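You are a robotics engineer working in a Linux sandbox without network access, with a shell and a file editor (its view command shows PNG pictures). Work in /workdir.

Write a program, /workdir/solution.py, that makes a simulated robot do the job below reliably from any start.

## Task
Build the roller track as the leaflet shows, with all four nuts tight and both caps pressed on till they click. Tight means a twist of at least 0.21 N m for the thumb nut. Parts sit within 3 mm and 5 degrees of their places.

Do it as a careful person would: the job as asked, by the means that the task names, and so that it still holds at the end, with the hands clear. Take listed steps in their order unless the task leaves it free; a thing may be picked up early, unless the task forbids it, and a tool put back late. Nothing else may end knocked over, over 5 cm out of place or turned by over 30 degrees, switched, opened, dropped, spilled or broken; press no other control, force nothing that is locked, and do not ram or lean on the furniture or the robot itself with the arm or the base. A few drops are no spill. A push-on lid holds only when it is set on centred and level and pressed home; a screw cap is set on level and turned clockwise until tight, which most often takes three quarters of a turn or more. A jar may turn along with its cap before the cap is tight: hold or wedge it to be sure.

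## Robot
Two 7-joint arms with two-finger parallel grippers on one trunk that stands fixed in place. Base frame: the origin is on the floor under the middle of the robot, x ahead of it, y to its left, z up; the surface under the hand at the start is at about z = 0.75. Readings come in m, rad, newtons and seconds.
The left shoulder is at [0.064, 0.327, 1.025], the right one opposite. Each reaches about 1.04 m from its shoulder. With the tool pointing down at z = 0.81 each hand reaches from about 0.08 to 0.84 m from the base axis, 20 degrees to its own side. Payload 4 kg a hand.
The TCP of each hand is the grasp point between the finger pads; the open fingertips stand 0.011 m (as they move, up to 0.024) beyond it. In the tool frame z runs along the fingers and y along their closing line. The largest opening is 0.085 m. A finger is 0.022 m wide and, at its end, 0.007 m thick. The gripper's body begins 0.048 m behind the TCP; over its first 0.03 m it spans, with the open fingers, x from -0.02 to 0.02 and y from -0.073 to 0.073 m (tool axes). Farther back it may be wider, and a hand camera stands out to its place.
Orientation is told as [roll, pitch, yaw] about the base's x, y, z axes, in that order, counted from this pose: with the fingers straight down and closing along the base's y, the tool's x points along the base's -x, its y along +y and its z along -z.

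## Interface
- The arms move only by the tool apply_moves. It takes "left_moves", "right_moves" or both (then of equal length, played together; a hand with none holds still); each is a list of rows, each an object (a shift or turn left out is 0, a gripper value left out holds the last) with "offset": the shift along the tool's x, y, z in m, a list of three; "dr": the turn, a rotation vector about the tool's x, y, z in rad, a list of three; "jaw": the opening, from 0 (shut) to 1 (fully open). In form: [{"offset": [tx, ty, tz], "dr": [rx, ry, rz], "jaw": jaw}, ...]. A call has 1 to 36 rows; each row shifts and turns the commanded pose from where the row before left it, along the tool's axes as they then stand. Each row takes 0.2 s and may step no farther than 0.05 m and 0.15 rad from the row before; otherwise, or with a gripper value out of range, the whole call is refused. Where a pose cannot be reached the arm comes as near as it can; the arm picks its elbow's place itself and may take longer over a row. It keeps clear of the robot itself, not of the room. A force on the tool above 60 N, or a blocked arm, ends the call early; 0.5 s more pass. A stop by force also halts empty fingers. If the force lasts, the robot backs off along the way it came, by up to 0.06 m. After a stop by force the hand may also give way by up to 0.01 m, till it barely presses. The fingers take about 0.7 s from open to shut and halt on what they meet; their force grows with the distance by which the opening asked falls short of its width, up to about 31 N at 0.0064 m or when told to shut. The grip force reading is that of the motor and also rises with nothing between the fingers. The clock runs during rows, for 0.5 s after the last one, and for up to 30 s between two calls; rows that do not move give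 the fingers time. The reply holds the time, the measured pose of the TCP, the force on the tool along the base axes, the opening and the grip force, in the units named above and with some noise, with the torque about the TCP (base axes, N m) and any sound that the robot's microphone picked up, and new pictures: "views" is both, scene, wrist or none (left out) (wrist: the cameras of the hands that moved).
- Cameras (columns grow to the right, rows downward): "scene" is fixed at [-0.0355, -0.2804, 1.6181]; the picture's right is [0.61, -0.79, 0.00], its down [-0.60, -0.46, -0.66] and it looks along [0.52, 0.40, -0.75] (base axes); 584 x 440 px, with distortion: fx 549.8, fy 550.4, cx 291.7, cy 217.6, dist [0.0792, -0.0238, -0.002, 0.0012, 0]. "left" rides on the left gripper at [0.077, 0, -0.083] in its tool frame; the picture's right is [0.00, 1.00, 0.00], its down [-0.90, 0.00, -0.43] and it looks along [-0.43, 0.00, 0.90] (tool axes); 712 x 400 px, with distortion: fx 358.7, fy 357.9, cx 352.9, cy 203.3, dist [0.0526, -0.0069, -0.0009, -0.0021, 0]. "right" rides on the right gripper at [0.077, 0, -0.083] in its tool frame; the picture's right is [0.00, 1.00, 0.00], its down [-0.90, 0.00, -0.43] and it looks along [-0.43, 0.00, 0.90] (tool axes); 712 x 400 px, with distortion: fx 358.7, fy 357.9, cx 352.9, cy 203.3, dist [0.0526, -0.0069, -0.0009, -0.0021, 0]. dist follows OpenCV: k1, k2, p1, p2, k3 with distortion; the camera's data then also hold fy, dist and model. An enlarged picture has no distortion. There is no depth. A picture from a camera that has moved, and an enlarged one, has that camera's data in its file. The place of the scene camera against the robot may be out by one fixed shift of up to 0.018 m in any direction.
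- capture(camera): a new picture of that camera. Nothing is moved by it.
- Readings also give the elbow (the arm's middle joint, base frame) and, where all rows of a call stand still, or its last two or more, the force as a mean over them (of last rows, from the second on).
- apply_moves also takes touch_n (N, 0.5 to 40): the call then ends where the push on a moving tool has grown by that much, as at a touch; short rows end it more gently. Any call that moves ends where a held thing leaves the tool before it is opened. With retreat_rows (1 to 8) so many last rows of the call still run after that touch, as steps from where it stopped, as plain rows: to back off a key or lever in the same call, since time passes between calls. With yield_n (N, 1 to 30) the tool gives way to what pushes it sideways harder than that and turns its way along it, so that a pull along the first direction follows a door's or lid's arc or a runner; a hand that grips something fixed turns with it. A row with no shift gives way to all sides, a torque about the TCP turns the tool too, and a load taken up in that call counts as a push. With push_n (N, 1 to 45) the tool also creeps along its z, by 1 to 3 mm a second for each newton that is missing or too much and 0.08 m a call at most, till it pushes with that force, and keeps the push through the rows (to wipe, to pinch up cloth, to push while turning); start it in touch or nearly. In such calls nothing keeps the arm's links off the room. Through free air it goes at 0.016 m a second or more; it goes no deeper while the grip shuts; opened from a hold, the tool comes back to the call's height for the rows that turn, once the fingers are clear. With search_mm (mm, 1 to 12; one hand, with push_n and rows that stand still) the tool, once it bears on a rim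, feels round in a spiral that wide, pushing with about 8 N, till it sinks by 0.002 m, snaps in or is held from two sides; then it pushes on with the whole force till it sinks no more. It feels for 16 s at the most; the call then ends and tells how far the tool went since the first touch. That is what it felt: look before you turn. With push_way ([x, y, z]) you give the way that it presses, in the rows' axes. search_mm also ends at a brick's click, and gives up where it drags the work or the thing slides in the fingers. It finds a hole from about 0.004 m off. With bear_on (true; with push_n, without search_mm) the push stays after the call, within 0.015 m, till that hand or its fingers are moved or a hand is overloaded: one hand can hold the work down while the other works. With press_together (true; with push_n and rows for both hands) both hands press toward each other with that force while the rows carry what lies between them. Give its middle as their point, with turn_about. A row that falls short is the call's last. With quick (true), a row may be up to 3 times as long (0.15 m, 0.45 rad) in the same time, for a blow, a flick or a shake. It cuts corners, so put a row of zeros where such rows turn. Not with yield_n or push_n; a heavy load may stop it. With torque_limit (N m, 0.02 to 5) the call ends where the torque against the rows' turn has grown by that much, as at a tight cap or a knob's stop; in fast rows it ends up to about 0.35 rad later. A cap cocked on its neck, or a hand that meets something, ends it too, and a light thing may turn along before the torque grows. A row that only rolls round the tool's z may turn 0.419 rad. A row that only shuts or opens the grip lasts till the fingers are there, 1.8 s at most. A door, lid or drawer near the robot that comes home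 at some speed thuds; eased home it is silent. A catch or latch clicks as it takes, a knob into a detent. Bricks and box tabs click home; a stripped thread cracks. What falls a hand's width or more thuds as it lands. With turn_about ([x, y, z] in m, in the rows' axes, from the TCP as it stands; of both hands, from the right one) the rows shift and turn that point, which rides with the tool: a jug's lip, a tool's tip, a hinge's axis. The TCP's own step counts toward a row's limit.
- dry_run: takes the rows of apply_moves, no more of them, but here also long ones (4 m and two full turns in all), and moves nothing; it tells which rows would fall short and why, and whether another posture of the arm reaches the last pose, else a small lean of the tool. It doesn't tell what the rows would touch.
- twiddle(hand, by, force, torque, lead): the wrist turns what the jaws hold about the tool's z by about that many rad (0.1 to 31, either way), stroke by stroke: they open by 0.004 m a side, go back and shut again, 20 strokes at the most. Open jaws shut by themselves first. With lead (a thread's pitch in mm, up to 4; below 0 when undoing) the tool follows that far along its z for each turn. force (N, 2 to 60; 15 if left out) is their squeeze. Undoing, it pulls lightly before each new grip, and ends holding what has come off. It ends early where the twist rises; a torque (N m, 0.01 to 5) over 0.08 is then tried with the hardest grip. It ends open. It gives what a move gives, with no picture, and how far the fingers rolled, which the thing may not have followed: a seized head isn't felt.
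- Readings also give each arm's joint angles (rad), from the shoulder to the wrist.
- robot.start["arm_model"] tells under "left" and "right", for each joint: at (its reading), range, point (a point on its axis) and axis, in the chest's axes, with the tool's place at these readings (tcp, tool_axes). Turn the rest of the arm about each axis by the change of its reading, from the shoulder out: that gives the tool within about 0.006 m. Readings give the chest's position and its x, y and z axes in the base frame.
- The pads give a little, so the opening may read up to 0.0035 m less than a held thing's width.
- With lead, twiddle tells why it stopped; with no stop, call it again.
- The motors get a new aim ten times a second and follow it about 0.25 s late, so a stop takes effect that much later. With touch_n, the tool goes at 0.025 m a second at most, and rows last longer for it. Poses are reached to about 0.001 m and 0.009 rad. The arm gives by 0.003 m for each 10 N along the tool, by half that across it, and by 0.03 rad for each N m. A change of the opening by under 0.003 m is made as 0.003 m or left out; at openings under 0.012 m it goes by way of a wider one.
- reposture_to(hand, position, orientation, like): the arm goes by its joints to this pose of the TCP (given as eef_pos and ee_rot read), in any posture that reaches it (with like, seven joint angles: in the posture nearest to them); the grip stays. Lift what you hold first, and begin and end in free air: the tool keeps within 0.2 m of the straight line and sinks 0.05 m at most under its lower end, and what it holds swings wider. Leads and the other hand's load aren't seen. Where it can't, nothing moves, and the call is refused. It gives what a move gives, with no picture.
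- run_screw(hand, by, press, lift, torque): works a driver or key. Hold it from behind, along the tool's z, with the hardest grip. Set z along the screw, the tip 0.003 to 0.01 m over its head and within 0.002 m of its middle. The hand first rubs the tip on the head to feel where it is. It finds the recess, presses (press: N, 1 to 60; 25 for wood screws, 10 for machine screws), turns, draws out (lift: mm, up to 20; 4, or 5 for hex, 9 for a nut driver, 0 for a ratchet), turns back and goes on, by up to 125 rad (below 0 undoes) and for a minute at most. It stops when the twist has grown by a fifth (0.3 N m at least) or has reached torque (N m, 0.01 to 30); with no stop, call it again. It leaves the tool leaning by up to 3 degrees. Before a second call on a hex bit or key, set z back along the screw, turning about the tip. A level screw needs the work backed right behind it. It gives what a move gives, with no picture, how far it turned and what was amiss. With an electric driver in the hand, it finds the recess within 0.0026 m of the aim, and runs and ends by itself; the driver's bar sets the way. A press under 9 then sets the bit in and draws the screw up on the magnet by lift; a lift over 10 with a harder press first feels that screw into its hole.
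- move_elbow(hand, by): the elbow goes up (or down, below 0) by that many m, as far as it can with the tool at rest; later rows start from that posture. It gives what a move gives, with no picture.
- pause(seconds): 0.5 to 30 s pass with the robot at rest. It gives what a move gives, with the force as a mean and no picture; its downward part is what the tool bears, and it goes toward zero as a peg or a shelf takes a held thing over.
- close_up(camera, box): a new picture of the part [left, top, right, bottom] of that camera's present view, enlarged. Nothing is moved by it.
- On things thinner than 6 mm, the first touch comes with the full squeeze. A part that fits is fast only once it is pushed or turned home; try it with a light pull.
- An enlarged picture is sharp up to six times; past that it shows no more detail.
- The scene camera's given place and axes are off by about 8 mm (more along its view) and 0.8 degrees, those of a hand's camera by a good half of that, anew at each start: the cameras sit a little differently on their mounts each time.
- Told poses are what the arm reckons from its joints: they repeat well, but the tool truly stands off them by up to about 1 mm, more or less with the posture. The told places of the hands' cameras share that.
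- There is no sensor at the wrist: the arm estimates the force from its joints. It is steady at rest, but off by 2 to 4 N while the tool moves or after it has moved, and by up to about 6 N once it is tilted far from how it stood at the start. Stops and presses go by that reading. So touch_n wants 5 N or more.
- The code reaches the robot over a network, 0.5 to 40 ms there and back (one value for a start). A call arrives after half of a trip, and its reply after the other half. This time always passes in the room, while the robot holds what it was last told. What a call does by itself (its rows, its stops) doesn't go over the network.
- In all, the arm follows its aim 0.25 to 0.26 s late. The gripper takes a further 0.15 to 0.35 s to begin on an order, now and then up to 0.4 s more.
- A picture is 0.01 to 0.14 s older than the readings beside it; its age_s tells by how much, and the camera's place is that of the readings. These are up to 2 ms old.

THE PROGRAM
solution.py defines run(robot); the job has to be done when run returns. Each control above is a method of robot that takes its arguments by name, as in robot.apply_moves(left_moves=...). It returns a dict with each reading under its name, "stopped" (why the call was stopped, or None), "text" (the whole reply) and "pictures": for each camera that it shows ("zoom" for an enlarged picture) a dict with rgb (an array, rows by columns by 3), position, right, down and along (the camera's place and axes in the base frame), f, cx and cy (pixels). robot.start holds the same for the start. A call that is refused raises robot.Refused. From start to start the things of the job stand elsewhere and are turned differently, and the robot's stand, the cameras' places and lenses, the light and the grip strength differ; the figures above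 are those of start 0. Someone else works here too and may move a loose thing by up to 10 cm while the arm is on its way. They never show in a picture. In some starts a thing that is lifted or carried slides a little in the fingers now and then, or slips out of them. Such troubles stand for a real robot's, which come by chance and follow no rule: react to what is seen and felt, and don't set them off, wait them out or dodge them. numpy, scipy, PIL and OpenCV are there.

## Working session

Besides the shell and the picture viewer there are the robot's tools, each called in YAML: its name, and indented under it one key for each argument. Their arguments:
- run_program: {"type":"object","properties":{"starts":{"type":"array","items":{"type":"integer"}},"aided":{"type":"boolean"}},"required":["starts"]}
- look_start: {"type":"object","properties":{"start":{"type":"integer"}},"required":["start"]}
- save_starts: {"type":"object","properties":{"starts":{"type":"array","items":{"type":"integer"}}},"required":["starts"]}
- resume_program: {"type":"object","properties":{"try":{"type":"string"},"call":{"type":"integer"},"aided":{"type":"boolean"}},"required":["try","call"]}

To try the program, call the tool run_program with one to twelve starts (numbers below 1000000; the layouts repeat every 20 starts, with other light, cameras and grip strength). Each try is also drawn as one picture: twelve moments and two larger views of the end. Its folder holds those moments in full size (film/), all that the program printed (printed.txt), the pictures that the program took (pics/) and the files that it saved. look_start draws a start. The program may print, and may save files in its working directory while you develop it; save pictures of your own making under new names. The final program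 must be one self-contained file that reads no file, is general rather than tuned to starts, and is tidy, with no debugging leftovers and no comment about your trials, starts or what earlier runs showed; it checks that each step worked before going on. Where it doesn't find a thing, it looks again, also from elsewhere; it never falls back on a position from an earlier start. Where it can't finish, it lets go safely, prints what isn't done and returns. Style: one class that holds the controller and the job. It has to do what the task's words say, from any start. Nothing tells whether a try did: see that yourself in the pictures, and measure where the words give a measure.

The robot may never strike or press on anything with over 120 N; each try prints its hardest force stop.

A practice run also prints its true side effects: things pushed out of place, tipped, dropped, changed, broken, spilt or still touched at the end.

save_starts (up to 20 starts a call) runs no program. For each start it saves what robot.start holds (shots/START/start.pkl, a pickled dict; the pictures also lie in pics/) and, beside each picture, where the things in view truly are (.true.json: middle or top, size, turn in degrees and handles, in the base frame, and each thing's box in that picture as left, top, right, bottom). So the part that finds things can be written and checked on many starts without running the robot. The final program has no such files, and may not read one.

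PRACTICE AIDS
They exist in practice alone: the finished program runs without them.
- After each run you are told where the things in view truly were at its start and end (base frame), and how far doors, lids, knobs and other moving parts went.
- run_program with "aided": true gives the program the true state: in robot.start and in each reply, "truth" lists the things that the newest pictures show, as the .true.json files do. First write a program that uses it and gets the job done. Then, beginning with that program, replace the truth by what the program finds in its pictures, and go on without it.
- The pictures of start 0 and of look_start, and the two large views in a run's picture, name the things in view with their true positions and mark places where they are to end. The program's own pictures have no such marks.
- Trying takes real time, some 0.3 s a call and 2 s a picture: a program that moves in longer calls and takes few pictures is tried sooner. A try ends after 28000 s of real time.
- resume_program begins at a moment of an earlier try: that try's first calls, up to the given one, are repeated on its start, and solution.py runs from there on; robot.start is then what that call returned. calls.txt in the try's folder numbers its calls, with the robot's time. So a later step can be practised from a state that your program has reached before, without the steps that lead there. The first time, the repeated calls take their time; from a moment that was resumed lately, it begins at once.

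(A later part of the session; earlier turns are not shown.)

```bash
cd /workdir; cat src/e_plan.py; cat dev/wrap.py dev/off.py dev/t_aside.py dev/ev.sh
```

```text
    # ------------------------------------------------------------ planning grips

    def relief(self, without, snags=()):
        """A height map of the other known things and of the board, or of the table round a part that lies flat on it.

        It comes twice: as it is, for the fingers, and with everything widened, for the rest of the hand.
        """
        heights = np.full(np.array(self.grid.shape[:2]) * round(CELL / FINE), self.surface, np.float32)
        bottom = placed(without.pose, without.kind.corners)[:, 2].min()
        if bottom < self.surface - 0.004 and abs(without.pose[2, :3]).max() > 0.995:
            row, column = np.ravel(self.cells(without.pose[None, :3, 3])).tolist()
            cv2.circle(heights, (column, row), round(0.06 / FINE), bottom, -1)
        for thing in [*self.known(), *snags]:
            for each in thing.kind.pieces if thing is not without else ():
                corners = placed(thing.pose, each.corners)
                bounds = np.array([corners.min(0) - 0.002, corners.max(0) + 0.003])
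                patch = tuple(slice(*ends) for ends in self.cells(bounds))
                feet = np.dstack([self.grid[0, 0] + FINE * np.dstack(np.mgrid[patch]), 0 * heights[patch]])
                enter, leave = span(faces_at(thing.pose, each), feet, UP, 0.001)
                heights[patch] = np.maximum(heights[patch], np.where(enter < leave, leave - 0.001, 0))
        return heights, cv2.dilate(heights, np.ones((13, 13)))

    def cells(self, points):
        """The rows and columns of the height map under points."""
        low, high = self.grid[0, 0], self.grid[-1, -1]
        return tuple(np.rint((np.clip(points[:, :2], low, high) - low) / FINE).astype(int).T)

    def needed_lift(self, tool, fingers, heights):
        """By how much a tool pose has to be raised for the hand to clear everything."""
        tips, body = placed(tool, fingers), placed(tool, HAND_BODY)
        return max(0, np.max(heights[0][self.cells(tips)] - tips[:, 2]) + 0.0025,
                   np.max(heights[1][self.cells(body)] - body[:, 2]) + 0.004)

    def grips(self, part, ends, final, onward):
        """The ways to hold a part at both ends of a carry, easiest first, as yet without regard to things near."""
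        kind, options = part.kind, []
        shifts = [0] + [side * shift for shift in kind.shifts for side in (-1, 1)]
        lifts, rolls = (0.04, kind.entry + 0.01), zip((0, QUARTER), kind.widths)
        for hand, (roll, width), pitch, shift in product(SIDE, rolls, range(0, 360, 10), shifts):
            waist = np.array([0 if kind.round else shift, 0, kind.waist])
            grip = pose(waist, roll * X) @ pose(turn=np.radians(pitch) * Y)
            grip = grip @ pose((shift - waist[0], 0, kind.bite - tip_length(width)))
            strains = [self.end_costs(hand, kind, end @ grip, lift) for end, lift in zip(ends, lifts)]
            twist_now = self.posture(hand, self.tool(hand)).twist
            strains[0] += 0.1 * abs(self.posture(hand, ends[0] @ grip).twist - twist_now)
            strains[1] += np.repeat(onward, len(kind.twins))
            if final:
                strains[1][(ends[1] @ grip)[:, 2, 2] > -0.75] = np.inf
            for room in (0.011, 0.005):
                extra = 0.15 * (hand in self.parked) + (room < 0.01) + (shift != 0) * (0.8 + 10 * abs(shift))
                options.append(Record(least=extra + strains[0].min() + strains[1].min(), extra=extra, strains=strains,
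                                      hand=hand, width=width, room=room, waist=waist, grip=grip))
        return sorted((each for each in options if np.isfinite(each.least)), key=lambda each: each.least)

    def plan(self, part, goals, final=True, slant=0.0, onward=0.0):
        """The best way for one hand to take a part from where it lies to one of some poses, or None.

        Over a seat (`final`) the hand leans little. With `slant`, the closing fingers tip a bar toward the robot.
        `onward` tells for each pose what the step after this one would cost.
        """
        kind, best = part.kind, None
        heights = self.relief(part, [snag for snag in self.snags if norm(snag.spot - part.pose[:3, 3]) < 0.006])
        start = nudged(part.pose, turn=-slant * part.pose[1, 0] * part.pose[:3, 0])
        ends = [start @ kind.twins, np.vstack([goal @ kind.twins for goal in goals])]
        for option in self.grips(part, ends, final, onward + np.zeros(len(goals))):
            if best and option.least > best.cost:
                break
            fingers = filling(finger_blocks(option.width + option.room), 0.004)
            chosen, cost, grip = [], option.extra, option.grip
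            for end, strains in zip(ends, option.strains):
                order = [k for k in np.argsort(strains)[:20] if np.isfinite(strains[k])]
                lifts = np.array([self.needed_lift(end[k] @ grip, fingers, heights) for k in order])
                pick = np.argmin(strains[order] + 80 * lifts)
                chosen.append(end[order[pick]])
                grip = inv(chosen[-1]) @ raised(chosen[-1] @ grip, lifts[pick])
                cost += strains[order[pick]] + 80 * lifts[pick]
            waist = placed(inv(grip), option.waist)
            spare = tip_length(option.width) - waist[2] - kind.least_bite
            holds = spare >= 0 and abs(waist[0]) < 0.009 and abs(waist[1]) < 0.004
            if holds and self.body_clears(kind, grip) and (best is None or cost < best.cost):
                grip = grip @ pose(waist[1] * Y)
                best = Record(cost=cost, hand=option.hand, part=part, width=option.width, room=option.room, spare=spare,
                              tool=chosen[0] @ grip, grip=inv(grip), start=chosen[0], goal=chosen[1], final=final)
        return best and self.with_lookout(best, heights)

    def with_lookout(self, plan, heights):
        """Adds to a plan the pose above it from which the hand, with its fingers well apart, takes its last look."""
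        lift = self.needed_lift(plan.tool, filling(finger_blocks(plan.width + 0.03), 0.004), heights[1:] * 2)
        plan.over = self.within_reach(plan.hand, self.backed_off(plan.tool, max(HOVER, lift + 0.005)))
        return plan

    def end_costs(self, hand, kind, tools, lift):
        """The cost of holding a part in tool poses; hand and wrist keep over the work and on the robot's side of it."""
        camera, wrist = tools @ [0.1, 0, -0.1, 1], tools @ [0, 0, -self.hand_length, 1]
        behind = np.maximum(camera[:, 0], tools[:, 0, 3] + 0.075 * abs(tools[:, 0, 1])) - self.back_edge
        middle = self.frame.pose[1, 3]
        beside = np.maximum(abs(wrist[:, 1] - middle) - 0.46, abs(camera[:, 1] - middle) - 0.51)
        costs = self.strain(hand, tools, lift) + 8 * np.maximum(behind, 0) + 20 * np.maximum(beside, 0)
        return np.where(abs(tools[:, 2, 1]) < (0.6 if kind is ROLLER else 0.3), costs, np.inf)

    @staticmethod
    def body_clears(kind, grip):
        points = placed(grip, HAND_BODY)
        return not any(np.any(np.all(points @ each.faces[:, :3].T < each.faces[:, 3] + 0.002, axis=1))
                       for each in kind.pieces)

    @staticmethod
    def easiest(tools, costs):
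        """The hand and the tool pose that cost least, and that cost."""
        hand = min(costs, key=lambda each: costs[each].min())
        return hand, tools[np.argmin(costs[hand])], costs[hand].min()

    def elbow_room(self, part, ways, lane=0.0):
        """For each cell of the top view and each way to turn a part: how far it would lie there from all but even wood.

        A `lane` of that half width, from the frame to the robot, counts as taken.
        """
        masks, rooms = [], []
        for view in self.overview:
            colours = np.log(cv2.GaussianBlur(view.rgb, (0, 0), 1.5) * self.gain[view.hand] + 0.06)
            even = cv2.morphologyEx(colours, cv2.MORPH_GRADIENT, np.ones((7, 7))).max(2) < 0.14
            masks.append(np.float32(even & (colours[..., 2] - colours[..., 0] < -0.15)))
        others, loose = [self.relief(without)[0][::3, ::3] > self.surface + 0.003 for without in (part, self.frame)]
        shaded = cv2.dilate(np.uint8(others | loose), np.ones((27, 27))) > 0
        wood = self.top_view(self.overview, self.surface, masks) > 0.4
        bare = (wood | shaded) & ~others & (abs(self.grid[..., 1] - self.frame.pose[1, 3]) >= lane)
        bare[:np.argmax(wood.mean(1) > 0.15) + 4] = False    # before the table's edge
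        room = CELL * cv2.distanceTransform(np.uint8(bare), cv2.DIST_L2, 5)
        for way in ways:
            corners = np.rint((part.kind.corners @ way[:3, :3].T)[:, 1::-1] / CELL + 50).astype(np.int32)
            footprint = cv2.fillConvexPoly(np.zeros((101, 101), np.uint8), cv2.convexHull(corners), 1)
            rooms.append(cv2.erode(room, footprint))
        return np.dstack(rooms)

    def free_places(self, part, rest):
        """For each of the three best spots beside the frame's path, the poses in which a part can rest there."""
        ways = spins(1 if part.kind.round and rest[2, 2] > 0.99 else 12) @ rest
        rooms = self.elbow_room(part, ways, 0.175)
        room = rooms.max(2)
        to_work = norm(self.grid - self.frame.pose[:2, 3] + (0.06, 0), axis=-1)
        score = np.minimum(room, 0.065) - 0.2 * to_work - 0.1 * norm(self.grid - part.pose[:2, 3], axis=-1)
        score[(room < 0.012) | (self.grid[..., 0] > self.back_edge - 0.03)] = -np.inf
        for _ in range(3):
            cell = np.unravel_index(np.argmax(score), score.shape)
            if np.isfinite(score[cell]):
                yield pose((*self.grid[cell], self.surface)) @ ways[rooms[cell] > 0.7 * min(room[cell], 0.03)]
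                score[norm(self.grid - self.grid[cell], axis=-1) < 0.05] = -np.inf

    def plan_aside(self, part):
        """A way to lay a part on a free spot, the right way up or so that it can be turned on from there, or None."""
        rests = part.kind.rests[:1 if part.kind is RAIL else 3]
        for slant, step in product([0] if part.kind.round else [0, 0.27], range(len(rests))):
            for places in self.free_places(part, rests[step]):
                onward = [self.turning_cost(part, where, rests[:step]) if step else 0 for where in places]
                plan = self.plan(part, places, final=False, slant=slant, onward=onward)
                if plan:
                    return plan
        return None

    def turning_cost(self, part, where, rests):
        """What it would cost to turn a part that lay in some pose into one of some other ways of lying, on the spot."""
        lying, part.pose = part.pose, where
        spot = pose((*where[:2, 3], self.surface))
        plan = self.plan(part, np.vstack([spot @ spins(12) @ rest for rest in rests]), final=False)
        part.pose = lying
        return plan.cost if plan else np.inf

    def plan_drag(self, part):
        """A way to slide a part away from things that leave no room for the fingers, with the fingertips on top of it.

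        A rail that lies on its edge is drawn sideways by the very border of its top, so that it falls flat.
        """
        middle, heights = part.pose[:3, 3], self.relief(part)
        room = np.minimum(self.elbow_room(part, [part.pose])[..., 0], 0.04).repeat(3, 0).repeat(3, 1)
        topple = part.kind is RAIL and abs(part.pose[2, 2]) < 0.5
        if topple:
            shifts = np.outer((-0.02, 0.02), unit(part.pose[:3, 2] * [1, 1, 0]))
            sides, yaws = [0], np.array([0, np.pi])
        else:
            shifts = np.vstack([ring(distance, 0, count=16) for distance in (0.015, 0.025, 0.035)])
            sides, yaws = [0, -0.008, 0.008], np.arange(24) * np.pi / 12
        rooms = np.array([room[self.cells(middle + share * shifts)] for share in (0, 0.3, 0.65, 1, 1)])
        best = np.argmax(rooms.sum(0))
        top = np.r_[middle[:2], placed(part.pose, part.kind.corners)[:, 2].max() + tip_length(0)]
        top += topple * 0.014 * unit(shifts[best])
        heading = np.arctan2(shifts[best, 1], shifts[best, 0])
        tools = np.array([tool_pose(top, heading + yaw) @ pose(side * X) for side in sides for yaw in yaws])
        fingers = filling(finger_blocks(0), 0.004)
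        extra = [np.inf if self.needed_lift(tool, fingers, heights) else 50 * norm(tool[:3, 3] - top) for tool in tools]
        hand, tool, cost = self.easiest(tools, {hand: self.end_costs(hand, part.kind, tools, 0.04) + extra
                                                for hand in SIDE})
        if np.isinf(cost) or (rooms[-1, best] < rooms[0, best] + 0.005 and not topple):
            raise RuntimeError(f'there is no way to grip the {part.kind.name} as it lies')
        return self.with_lookout(Record(hand=hand, part=part, width=0.02, tool=tool, grip=None, final=False,
                                        goal=nudged(part.pose, shifts[best])), heights)


# ======================= development wrapper (not part of the final program)
import pickle, time, traceback
np.set_printoptions(precision=4, suppress=True, linewidth=200)
NAMES = {'frame': 'track frame', 'roller': 'steel roller', 'cap': 'peg cap'}
class Dev(RollerTrack):
    def __init__(s, robot):
        s.log = open('log.pkl', 'wb'); s.n = 0; s.f = open('trace.txt', 'w', buffering=1); s.truth = robot.start.get('truth'); s.t0 = time.time()
        super().__init__(robot)
    def p(s, *a): print(f'#{s.n} t{s.state["time"]:.0f}', *a, file=s.f)
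    def call(s, control, **k):
        s.n += 1; r = super().call(control, **k)
        if r.get('truth'): s.truth = r['truth']
        if r.get('pictures'):
            pickle.dump({**{a: b for a, b in s.state.items() if a not in ('pictures', 'arm_model')}, 'truth': r.get('truth'), 'pictures': r['pictures'], 'call': control, 'args': k, 'n': s.n, 'world': s.world()}, s.log); s.log.flush()
        else:
            h = 'right' if control == 'pause' else k.get('hand') or [a for a in SIDE if a + '_moves' in k][0]; L = s.state
            extra = ' | '.join(l for l in r['text'].split('\n') if not l.startswith(('left_', 'right_', 'time', 'chest')) and 'joints allow' not in l)
            s.p('   ', control[:5], h[0], np.array(L[h + '_eef_pos']), np.round(L[h + '_ee_rot'], 2), 'F', L[h + '_force'], 'Mz', L[h + '_moment'][2], 'w', L[h + '_width'], 'q', np.round(L[h + '_joint angles'], 1), extra[:260])
        return r
    def world(s):
        return dict(frame=s.frame and s.frame.pose.copy(), mount={h: m.copy() for h, m in s.mount.items()}, gain=dict(s.gain), surface=s.surface,
                    parts=[(p.kind.name, p.pose.copy(), p.seat) for p in s.parts], held=s.held and (s.held.part.kind.name, s.held.hand, s.held.grip.copy()))
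    def err(s, kind, T):
        ts = [t for t in s.truth or [] if t['name'] == NAMES.get(kind.name, kind.name)]
        if not ts: return ''
        c = T[:3, 3] + (0.0395 * UP if kind is FRAME else 0); t = min(ts, key=lambda t: norm(np.array(t['centre']) - c))
        return f'err {np.round((c - t["centre"]) * 1e3, 1)} true yaw {t["yaw"]} tilt {t["tilt"]}'
    def desc(s, kind, T): return f'{kind.name} {T[:3, 3]} z{np.round(T[:3, 2], 2)} x{np.round(T[:2, 0], 3)} {s.err(kind, T)}'
    def fit(s, *a, **k):
        s.prevfit = getattr(s, 'lastfit', None); s.lastfit = super().fit(*a, **k); s.fits.append(s.lastfit); return s.lastfit
    def calibrate(s, h):
        super().calibrate(h); s.p('calib', h, np.round(s.mount[h][:3, 3] * 1e3, 1), np.round(turn_of(s.mount[h]) * 1e3, 1), 'sup %.2f' % max(s.lastfit.support, 0), s.desc(FRAME, s.frame.pose))
    def survey(s):
        s.insurvey = True
        try: super().survey()
        finally: s.insurvey = False
        s.p('survey', s.desc(FRAME, s.frame.pose), [(k.name[:5], [round(float(p.score), 2) for p in s.parts if p.kind is k and p.seat is None]) for k in LEAFLET_ORDER])
    def identify(s, part):
        r = super().identify(part)
        if not s.insurvey: s.p('identify', 'sup %.2f' % r.support, r.scores.round(2), s.desc(part.kind, part.pose))
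        return r
    def report(s, t): s.p('TROUBLE', t); super().report(t)
    insurvey = False; fits = []
    def track_frame(s, view, *a):
        b = s.frame.pose.copy(); s.fits = []; super().track_frame(view, *a)
        s.p('track', 'sup %.2f' % max(f.support for f in s.fits), np.round((s.frame.pose - b)[:3, 3] * 1e3, 1), 'yaw %.1f' % (turn_of(s.frame.pose)[2] * 1e3), s.err(FRAME, s.frame.pose))
    def plan(s, part, *a, **k):
        t = time.time(); r = super().plan(part, *a, **k)
        s.p('plan', part.kind.name, k, '%.1fs' % (time.time() - t), r and (r.hand, round(float(r.cost), 2), 'pick', np.round(np.degrees(np.hstack(yaw_and_lean(r.tool, 0))[:3])), 'place', np.round(np.degrees(np.hstack(yaw_and_lean(r.goal @ inv(r.grip), 0))[:3])), 'grip', np.round(r.grip[:3, 3] * 1e3, 1), r.room)); return r
    def plan_drag(s, part):
        r = super().plan_drag(part); s.p('plandrag', part.kind.name, r.hand, (r.goal - part.pose)[:3, 3], 'yaw %.0f' % np.degrees(yaw_and_lean(r.tool, 0)[0]), (r.tool - part.pose)[:3, 3]); return r
    def measure_in_hand(s):
        b = s.held.grip.copy(); s.fits = []
        try: super().measure_in_hand()
        finally:
            g = s.held.grip; s.p('inhand', 'sup', np.round([f.support for f in s.fits], 2), np.round((g - b)[:3, 3] * 1e3, 1), np.round(turn_of(g @ inv(b)) * 1e3), s.desc(s.held.part.kind, s.tool(s.held.hand) @ g))
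    def sits(s, part, seat):
        r = None
        try: r = super().sits(part, seat); return r
        finally: s.p('review' if s.insurvey else 'confirm', r, 'sup %.2f' % s.lastfit.support, np.round((s.lastfit.pose - s.frame.pose @ seat)[:3, 3] * 1e3, 1), s.desc(part.kind, s.lastfit.pose))
def run(robot):
    d = Dev(robot)
    try: d.run()
    except Exception: print(traceback.format_exc()[-700:]); d.p(traceback.format_exc())
    finally: print('sim', d.state['time'], 'real', round(time.time() - d.t0), 'calls', d.n)
# offline harness with the real class: exec(open('/workdir/dev/off.py').read())
import itertools,sys,pickle,time,json,os,glob; sys.path.insert(0,'/workdir/dev')
from mont import mont
_p=sorted(glob.glob('/workdir/src/*.py'))
exec(''.join(open(f).read() for f in _p)+open('/workdir/dev/wrap.py').read())
def entries(run):
    f=open(f'/workdir/runs/{run}/log.pkl','rb')
    while True:
        try: e=pickle.load(f)
        except EOFError: return
        yield from e if isinstance(e,list) else [e]
def restore(d,v):
    w=v.state['world']; d.state=v.state; d.mount=w['mount']; d.gain=w['gain']; d.surface=w['surface']; K={k.name:k for k in LEAFLET_ORDER}
    d.calibrated=set(SIDE); d.frame=Record(kind=FRAME,pose=w['frame']); d.parts=[Record(kind=K[n],pose=p,seat=s,home=False,turned=0,views=[]) for n,p,s in w['parts']]
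    h=w['held']; d.held=h and Record(hand=h[1],grip=h[2].copy(),width=K[h[0]].widths[0],part=Record(kind=K[h[0]])); d.truth=v.truth or d.truth
def offline(run):
    s=int(run.split('start')[1].split('_')[0]); st=pickle.load(open(f'/workdir/shots/{s%20}/start.pkl','rb'))
    cwd=os.getcwd(); os.chdir('/tmp'); d=Dev(Record(start=st)); os.chdir(cwd); d.f=sys.stdout
    d.things=json.load(open(f'/workdir/shots/{s%20}/pics/000_scene.true.json'))['things']; d.truth=d.things
    out=[]
    for e in entries(run):
        for k,p in e['pictures'].items():
            h=e['args'].get('camera',k)
            if h=='scene': continue
            d.state=e; w=d.make_view(h,p); w.truth=e.get('truth'); w.zoom=k=='zoom'; w.opening=e[h+'_width']; w.n=e['n']; w.state=e; out.append(w)
    return d,out
def draw(v,view,items,gain=None,reach=.001,fingers=False,screens=[]):
    gain=gain or 130/np.median(view.rgb)
    im=np.clip(view.rgb[...,::-1]*gain,0,255).astype('uint8').copy(); cam=v.camera(view)
    for kind,T in items:
        t=v.trace(kind,T,view,reach,screens)
        for r in t:
            u=project(view,cam,r[:3])[0]; ok=abs(r[7])<.0004+r[6]
            cv2.circle(im,(int(u[0]*8),int(u[1]*8)),8,(0,255,0) if ok else (0,0,255),-1,cv2.LINE_AA,3)
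    if fingers:
        for b in finger_blocks(view.opening):
            c=project(view,cam,placed(view.tool,b.corners))[0]; cv2.polylines(im,[cv2.convexHull(np.clip(c,-2000,2000).astype('i4'))],True,(255,0,255),1)
    return im
def prep(r):
    d,V=offline(r); p=d.p; d.p=lambda *a:None; V0=[v for v in V if not v.zoom]
    m=[i for i,v in enumerate(V0) if v.hand!=V0[0].hand][0]
    for W in (V0[:m],V0[m:2*m]):
        h=W[0].hand; d.balance(h,W[:4]); d.overview=W[:4]; d.find_frame(); d.match_camera(h,W)
    d.overview=V0[:4]+V0[m:m+4]; d.find_frame(); d.p=p; return d,V,{v.n:v for v in V}
def truth(v,kind,near):
    ts=[t for t in v.truth if t['name']==NAMES.get(kind.name,kind.name)]; return min(ts,key=lambda t:norm(np.array(t['centre'])-near))
def crop(d,v,items,point,half,size=420,pts=None):
    im=draw(d,v,[]); cam=d.camera(v); u,z=project(v,cam,point); h=int(half*v.focal[0]/z); s=size/(2*h)
    c=cv2.resize(cv2.getRectSubPix(im,(2*h,2*h),(float(u[0]),float(u[1]))),(size,size),interpolation=cv2.INTER_CUBIC)
    for k,T in items:
        for t in d.trace(k,T,v,.001,[]):
            w=(project(v,cam,t[:3])[0]-u+h)*s; cv2.circle(c,(int(w[0]),int(w[1])),2,(0,255,0) if abs(t[7])<.0004 else (0,0,255),-1)
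    return c
def survey_views(V,n,k=8):
    """The 8 overview views of the survey that ended at call n."""
    W=[v for v in V if not v.zoom and v.n<=n and v.tool[2,3]>1.02 and abs(v.tool[2,2])>.995]
    return W[-k:]
def topimg(d,views,h=None,box=(.25,.95,-.55,.5),scale=3):
    h=d.surface if h is None else h
    im=np.dstack([d.top_view(views,h,[v.rgb[...,k]*d.gain[v.hand][k] for v in views]) for k in (2,1,0)])
    i0,i1=[int((x-.2)/CELL) for x in box[:2]]; j0,j1=[int((y+.66)/CELL) for y in box[2:]]
    im=np.clip(im[i0:i1,j0:j1][::-1,::-1]*150,0,255).astype('uint8'); return cv2.resize(im,None,fx=scale,fy=scale,interpolation=cv2.INTER_CUBIC)
def load(run,*ranges):
    global entries
    e0=entries; entries=lambda r:(e for e in itertools.takewhile(lambda e:e['n']<=max(hi for lo,hi in ranges),e0(r)) if any(lo<=e['n']<=hi for lo,hi in ranges))
    try: return offline(run)
    finally: entries=e0
exec(open('/workdir/dev/off.py').read())
def setup(run,n,kinds):
    d,V=load(run,(n-70,n)); W=survey_views(V,n,12); restore(d,W[-1]); d.overview=W; d.back_edge=d.frame.pose[0,3]+.11; d.put_in={}
    d.parts=[p for p in d.parts if p.seat is not None]; d.insurvey=True; d.parked={'right'}
    for k in kinds: d.find_loose(k,[])
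    return d
if __name__=='__main__':
  for run,n,k in (('017_start80',1591,CAP),('017_start85',1106,NUT)):
    d=setup(run,n,[NUT,STOP,CAP]); p=[p for p in d.parts if p.kind is k and p.seat is None][0]; P=d.p; d.p=lambda *a:None
    for i in range(3):
        t=time.time(); r=d.plan_aside(p); print(run,p.pose[:3,3],p.pose[:3,2].round(2),'->',r and (r.hand,round(r.cost,2),r.goal[:3,3],r.goal[:3,2].round(2)),'%.1fs'%(time.time()-t))
        if not r or r.goal[2,2]>.9: break
        p.pose=r.goal
#!/bin/bash
# events of a run: ev.sh RUN [grep pattern] [width]
grep -v '^#[0-9]* t[0-9]*     ' /workdir/runs/$1/trace.txt | grep -E "${2:-.}" | sed 's/ true yaw/ ty/; s/np.float64//g; s/array//g; s/  */ /g' | cut -c1-${3:-170}
```

```bash
cd /workdir; cat src/a_geometry.py
```

```text
"""Builds the roller track: six rollers, two guide rails, four thumb nuts, the end stop and two caps.

Each part is found in the hand cameras' pictures by fitting the outline of its known shape, is gripped in a way that
suits both where it lies and where it belongs, is measured again in the fingers, and is looked at once it is in place.
Poses are 4 x 4 matrices; lengths are in metres and angles in radians.
"""
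import re
from itertools import product
from types import SimpleNamespace as Record

import cv2
import numpy as np
from numpy.linalg import inv, norm
from scipy.linalg import block_diag
from scipy.spatial.transform import Rotation

X, Y, UP = np.eye(3)
QUARTER = np.pi / 2
SIDE = {'left': 1, 'right': -1}
FINGERS_DOWN = np.diag([-1.0, 1.0, -1.0, 1.0])
FULL_OPENING = 0.085
TABLE = 0.75                 # about; the true height is measured
CELL = 0.003                 # of the top views
FINE = CELL / 3              # of the height map
HEADROOM = 0.066             # between the TCP and the highest thing, on the way from place to place
HOVER = 0.06                 # how far above a grip the hand takes its last look
PITCH = 0.001                # of the studs' thread
GLANCING = 0.27              # sine of the angle under which a face mirrors the wood instead of showing its paint
PATIENCE = 12                # setbacks in a row, with nothing gained, after which the job is given up
TIGHT = 0.4                  # N m; well over the 0.21 asked for, as the wrist's estimate is rough
ELBOW_UP = [-1.0, 0.4, -0.5, 1.6, 0.2, 1.3, 1.8]    # joint angles that a parked arm keeps near
# From where a hand looks over the table: how far ahead, how far to its own side, and how far turned to that side.
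LOOKOUTS = [(0.44, 0.32, 1.57), (0.62, 0.32, 1.57), (0.62, 0.26, 0.6), (0.54, 0.16, 1.57), (0.54, -0.02, 1.57),
            (0.42, 0.08, 0.2)]


# ---------------------------------------------------------------- poses

def unit(vectors):
    return vectors / (norm(vectors, axis=-1, keepdims=True) + 1e-12)


def dot(a, b):
    return np.sum(a * b, axis=-1)


def ramp(value, zero, one):
    return np.clip((value - zero) / (one - zero), 0, 1)


def pose(at=(0, 0, 0), turn=(0, 0, 0)):
    """The pose with this position and this rotation vector."""
    result = np.eye(4)
    result[:3, :3], result[:3, 3] = Rotation.from_rotvec(np.array(turn, float)).as_matrix(), at
    return result


def turn_of(poses):
    return Rotation.from_matrix(poses[..., :3, :3]).as_rotvec()


def placed(where, points):
    return points @ where[:3, :3].T + where[:3, 3]


def nudged(where, shift=(0, 0, 0), turn=(0, 0, 0)):
    """A pose shifted, and turned about its own origin, in the base's axes."""
    return pose(where[:3, 3] + shift, turn) @ pose(-where[:3, 3]) @ where


def raised(where, height):
    return pose(height * UP) @ where


def tool_pose(at, yaw, lean=(0, 0, 0)):
    """Fingers down, turned about the vertical and then leant by a level rotation vector."""
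    return pose(at, lean) @ pose(turn=yaw * UP) @ FINGERS_DOWN


def righting(axis):
    """The rotation vector that takes the vertical to this direction."""
    about = np.cross(UP, axis)
    return unit(about) * np.arctan2(norm(about), axis[2])


def yaw_and_lean(tool, near):
    """The inverse of tool_pose, with the yaw taken within half a turn of `near`."""
    lean = righting(-tool[:3, 2])
    level = pose(turn=-lean) @ tool @ FINGERS_DOWN
    return near + (np.arctan2(level[1, 0], level[0, 0]) - near + np.pi) % (2 * np.pi) - np.pi, lean


def spins(count, axis=UP):
    return np.array([pose(turn=axis * 2 * np.pi * k / count) for k in range(count)])


# ---------------------------------------------------------------- shapes

def ring(radius, z, x=0.0, y=0.0, count=32):
    angle = np.arange(count) * 2 * np.pi / count
    return np.column_stack([x + radius * np.cos(angle), y + radius * np.sin(angle), np.full(count, z)])


def along_edges(starts, ends, lefts, rights, spacing):
    """Points along edges, each with the edge's direction and the normals of the faces to its left and right."""
    rows = []
    for start, end, left, right in zip(*np.broadcast_arrays(starts, ends, lefts, rights)):
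        count = max(1, round(norm(end - start) / spacing))
        rows += [[start + (end - start) * (k + 0.5) / count, unit(end - start), left, right] for k in range(count)]
    return np.array(rows)


def piece(low, high, paint=None, spacing=0.004):
    """A convex solid between two rings of corners. Its outline is looked for where it has a paint."""
    next_low, next_high = np.roll(low, -1, 0), np.roll(high, -1, 0)
    sides = unit(np.cross(next_low - low, high - low))
    normals = np.vstack([sides, -UP, UP])
    faces = np.column_stack([normals, dot(normals, np.vstack([low, low[0], high[0]]))])
    edges = paint and np.vstack([along_edges(low, high, np.roll(sides, 1, 0), sides, spacing),
                                 along_edges(high, next_high, UP, sides, spacing),
                                 along_edges(low, next_low, sides, -UP, spacing)])
    return Record(faces=faces, corners=np.vstack([low, high]), paint=paint, edges=edges)


def block(x, y, z, *looks, **more):
    (x0, x1), (y0, y1) = sorted(x), sorted(y)
    return piece(*[np.array([[x0, y0, h], [x1, y0, h], [x1, y1, h], [x0, y1, h]]) for h in z], *looks, **more)


def rod(radius, z, *looks, x=0.0, y=0.0, count=32, **more):
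    return piece(*[ring(radius, h, x, y, count) for h in z], *looks, **more)


def rim(radius, z, x=0.0):
    """A circle on a part's upper (z above 0) or lower side that shows as a step in brightness."""
    corners = ring(radius / np.cos(np.pi / 16), z, x, count=16)
    return Record(paint='rim', edges=along_edges(corners, np.roll(corners, -1, 0), np.sign(z) * UP, 0 * UP, 1))


def band(radius, z):
    """A circle round a part's girth, beyond which it is darker toward its end."""
    corners = ring(radius, z)[::-1 if z > 0 else 1]
    ends = np.roll(corners, -1, 0)
    return Record(paint='band', edges=along_edges(corners, ends, unit((corners + ends) * [1, 1, 0]), 0 * UP, 1))


def faces_at(where, solid):
    normals = solid.faces[:, :3] @ where[:3, :3].T
    return np.column_stack([normals, solid.faces[:, 3] + normals @ where[:3, 3]])


def span(faces, origins, ways, margin=0.0):
    """At which t the lines origin + t * way enter and leave a convex solid; they miss it if entry comes last."""
    speed = ways @ faces[:, :3].T
    speed = np.where(abs(speed) < 1e-9, 1e-9, speed)
    t = (faces[:, 3] + margin - origins @ faces[:, :3].T) / speed
    return np.where(speed < 0, t, -np.inf).max(-1), np.where(speed > 0, t, np.inf).min(-1)


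def tip_length(opening):
    """How far the fingertips stand beyond the TCP: they swing on an arc."""
    return np.sqrt(0.057 ** 2 - (opening / 2 - 0.006) ** 2) - 0.033


def finger_blocks(opening):
    half, tip = opening / 2, tip_length(opening)
    return [block((-wide, wide), (side * (half + inner), side * min(half + outer, 0.075)), (tip - back, tip - front))
            for side in (-1, 1) for wide, inner, outer, front, back in
            ((0.011, 0, 0.008, 0, 0.038), (0.011, 0.004, 0.014, 0.012, 0.05),
             (0.016, 0.004, 0.03, 0.044, 0.064), (0.02, 0.004, 0.042, 0.062, 0.08))]


def filling(blocks, spacing):
    """Points that fill upright blocks."""
    grids = [np.meshgrid(*[np.linspace(low, high, int((high - low) / spacing) + 2)
                           for low, high in zip(each.corners.min(0), each.corners.max(0))]) for each in blocks]
    return np.vstack([np.stack(grid, -1).reshape(-1, 3) for grid in grids])


HAND_BODY = filling([block((-0.024, 0.024), (-0.077, 0.077), (-0.08, -0.045)),
                     block((-0.046, 0.046), (-0.05, 0.05), (-0.2, -0.08)),
                     block((0.03, 0.102), (-0.05, 0.05), (-0.125, -0.066))], 0.01)


# ---------------------------------------------------------------- the kit

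def make_kind(name, pieces, rims=(), rests=((0, 0, 0),), round_=False, reversible=False, paint=None,
              home=None, **more):
    """A kind of part. `rests` are the ways it can lie, the right way first; `twins` turn it into itself."""
    twins = spins(24) if round_ else spins(2)
    if reversible:
        twins = np.vstack([twins, twins @ pose(turn=np.pi * Y)])
    outline = {}
    for each in [*pieces, *rims]:
        if each.paint:
            outline.setdefault(each.paint, []).append(each.edges)
    corners = np.vstack([each.corners for each in pieces])
    rests = [pose(turn=turn) for turn in rests]
    return Record(name=name, pieces=pieces, outline={paint: np.vstack(edges) for paint, edges in outline.items()},
                  paint=paint or pieces[0].paint, corners=corners, twins=twins, round=round_, home=home,
                  rests=[raised(rest, -placed(rest, corners)[:, 2].min()) for rest in rests], **more)


STUDS = [(x, y) for y in (-0.085, 0.115) for x in (-0.085, 0.085)]
PEGS = [(x, -0.153) for x in (-0.045, 0.045)]

# The frame's origin is on the surface under its middle; x runs across it and y along it, away from the pegs.
FRAME = make_kind(
    'frame',
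    [block((side * 0.076, side * 0.097), (-0.165, 0.165), (0.004, 0.04), 'blue', spacing=0.005) for side in (-1, 1)]
    + [block((-0.096, 0.096), (-0.165, -0.141), (0.004, 0.04), 'blue'),
       block((-0.096, 0.096), (0.145, 0.165), (0.003, 0.016), 'blue')]
    + [rod(0.003, (0.04, 0.066), x=x, y=y, count=8) for x, y in STUDS]
    + [rod(0.004, (0.04, 0.079), x=x, y=y, count=8) for x, y in PEGS],
    plan_size=(0.194, 0.33))
SHADE = block((-0.078, 0.078), (-0.036, 0.036), (0, 0.03))

# `widths` are gripped across the part's y (and z), in its middle or `shifts` to one side; the fingertips reach `bite`
# past `waist`, at least `least_bite`; `entry` is how far above its seat the part first meets the frame.
ROLLER = make_kind(
    'roller', [rod(0.012, (-0.068, 0.068)), rod(0.0125, (-0.074, -0.068), 'black'),
               rod(0.0125, (0.068, 0.074), 'black'), rod(0.004, (-0.092, 0.092), count=8)],
    [band(0.0125, z) for z in (-0.068, 0.068)],
    rests=[QUARTER * Y], round_=True, reversible=True, paint='steel', plan_size=(0.136, 0.022),
    widths=[0.025], shifts=[], waist=0.0, bite=0.011, least_bite=0.005, entry=0.011,
    seats=[pose((0, -0.11 + 0.05 * k, 0.034), QUARTER * Y) for k in range(6)])
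RAIL = make_kind(
    'guide rail', [block((-0.145, 0.145), (-0.0095, 0.0095), (-0.007, 0.007), 'yellow', spacing=0.005)],
    [rim(0.0036, z, x) for z in (-0.007, 0.007) for x in (-0.1, 0.1)],
    rests=[(0, 0, 0), QUARTER * X], reversible=True, plan_size=(0.29, 0.022),
    widths=[0.019], shifts=[], waist=0.0, bite=0.0045, least_bite=-0.003, entry=0.026,
    seats=[pose((x, 0.015, 0.047), QUARTER * UP) for x in (-0.085, 0.085)])
NUT = make_kind(
    'thumb nut', [rod(0.0139, (-0.002, 0.008), 'black'), rod(0.007, (-0.008, -0.001), 'black', count=16)],
    [rim(0.0032, 0.008), rim(0.0032, -0.008)],
    rests=[(0, 0, 0), QUARTER * Y, np.pi * Y, 0.71 * Y], round_=True, home=0.062, plan_size=(0.029, 0.029),
    widths=[0.028], shifts=[0.005], waist=0.003, bite=0.007, least_bite=-0.002, entry=0.006,
    seats=[pose((x, y, 0.068)) for x, y in STUDS])
STOP = make_kind(
    'end stop', [block((-0.068, 0.068), (-0.01, 0.01), (-0.015, 0.015), 'red')],
    [rim(0.0047, z, x) for z in (-0.015, 0.015) for x in (-0.045, 0.045)],
    rests=[(0, 0, 0), QUARTER * Y, QUARTER * X], reversible=True, plan_size=(0.138, 0.03),
    widths=[0.02, 0.03], shifts=[0.025, 0.045], waist=0.0, bite=0.006, least_bite=-0.006, entry=0.039,
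    seats=[pose((0, -0.153, 0.055))])
CAP = make_kind(
    'cap', [rod(0.008, (-0.008, 0.005), 'steel'), piece(ring(0.008, 0.005), ring(0.005, 0.008), 'steel')],
    [rim(0.005, 0.008), rim(0.008, 0.005), rim(0.008, -0.008), rim(0.0043, -0.008)],
    rests=[(0, 0, 0), QUARTER * Y, np.pi * Y], round_=True, home=0.078, plan_size=(0.018, 0.018),
    widths=[0.016], shifts=[0.005], waist=0.0, bite=0.004, least_bite=-0.003, entry=0.006,
    seats=[pose((x, y, 0.081)) for x, y in PEGS])
LEAFLET_ORDER = [ROLLER, RAIL, NUT, STOP, CAP]
ORDER_OF = {kind.name: step for step, kind in enumerate(LEAFLET_ORDER)}


# ---------------------------------------------------------------- pictures

def likeness(rgb, paint):
    """How much each colour looks like a paint, from 0 to 1. Colours are scaled so that bare wood is (1.1, 1, 0.8)."""
    red, green, blue = np.moveaxis(np.log(rgb + 0.06), -1, 0)
    cool, light = blue - red, rgb[..., 1]
    neutral = ramp(cool, -0.27, 0.02) * ramp(cool, 0.6, 0.4)
    if paint == 'blue':
        return 0.6 * ramp(cool, -0.28, 0.1) + 0.4 * ramp(cool, 0.2, 0.6)
    if paint == 'yellow':
        return ramp(cool, -0.5, -0.9) * ramp(green - red, -0.65, -0.45)
    if paint == 'red':
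        return ramp(green - red, -0.35, -0.7)
    if paint == 'black':
        return ramp(light, 1.45, 0.6) * ramp(cool, -0.3, -0.05) * ramp(cool, 0.65, 0.45)
    if paint == 'steel':
        return neutral * ramp(light, 0.3, 1.2)
    return red + green + blue


def project(view, camera, points):
    """The pixels at which points show, and their depths."""
    local = (points - camera[:3, 3]) @ camera[:3, :3]
    depth = np.maximum(local[..., 2], 1e-3)
    x, y = local[..., 0] / depth, local[..., 1] / depth
    k1, k2, p1, p2 = view.lens[:4]
    square = np.minimum(x * x + y * y, 2.5)
    swell = 1 + k1 * square + k2 * square ** 2
    bent = np.stack([x * swell + 2 * p1 * x * y + p2 * (square + 2 * x * x),
                     y * swell + p1 * (square + 2 * y * y) + 2 * p2 * x * y], -1)
    return (bent * view.focal + view.middle).astype(np.float32), depth


def inside(view, pixels, margin=3):
    return np.all((pixels > margin) & (pixels < np.array(view.rgb.shape[1::-1]) - 1 - margin), axis=-1)


def sample(picture, pixels):
    return cv2.remap(picture, pixels, None, cv2.INTER_LINEAR, borderMode=cv2.BORDER_REPLICATE)
```

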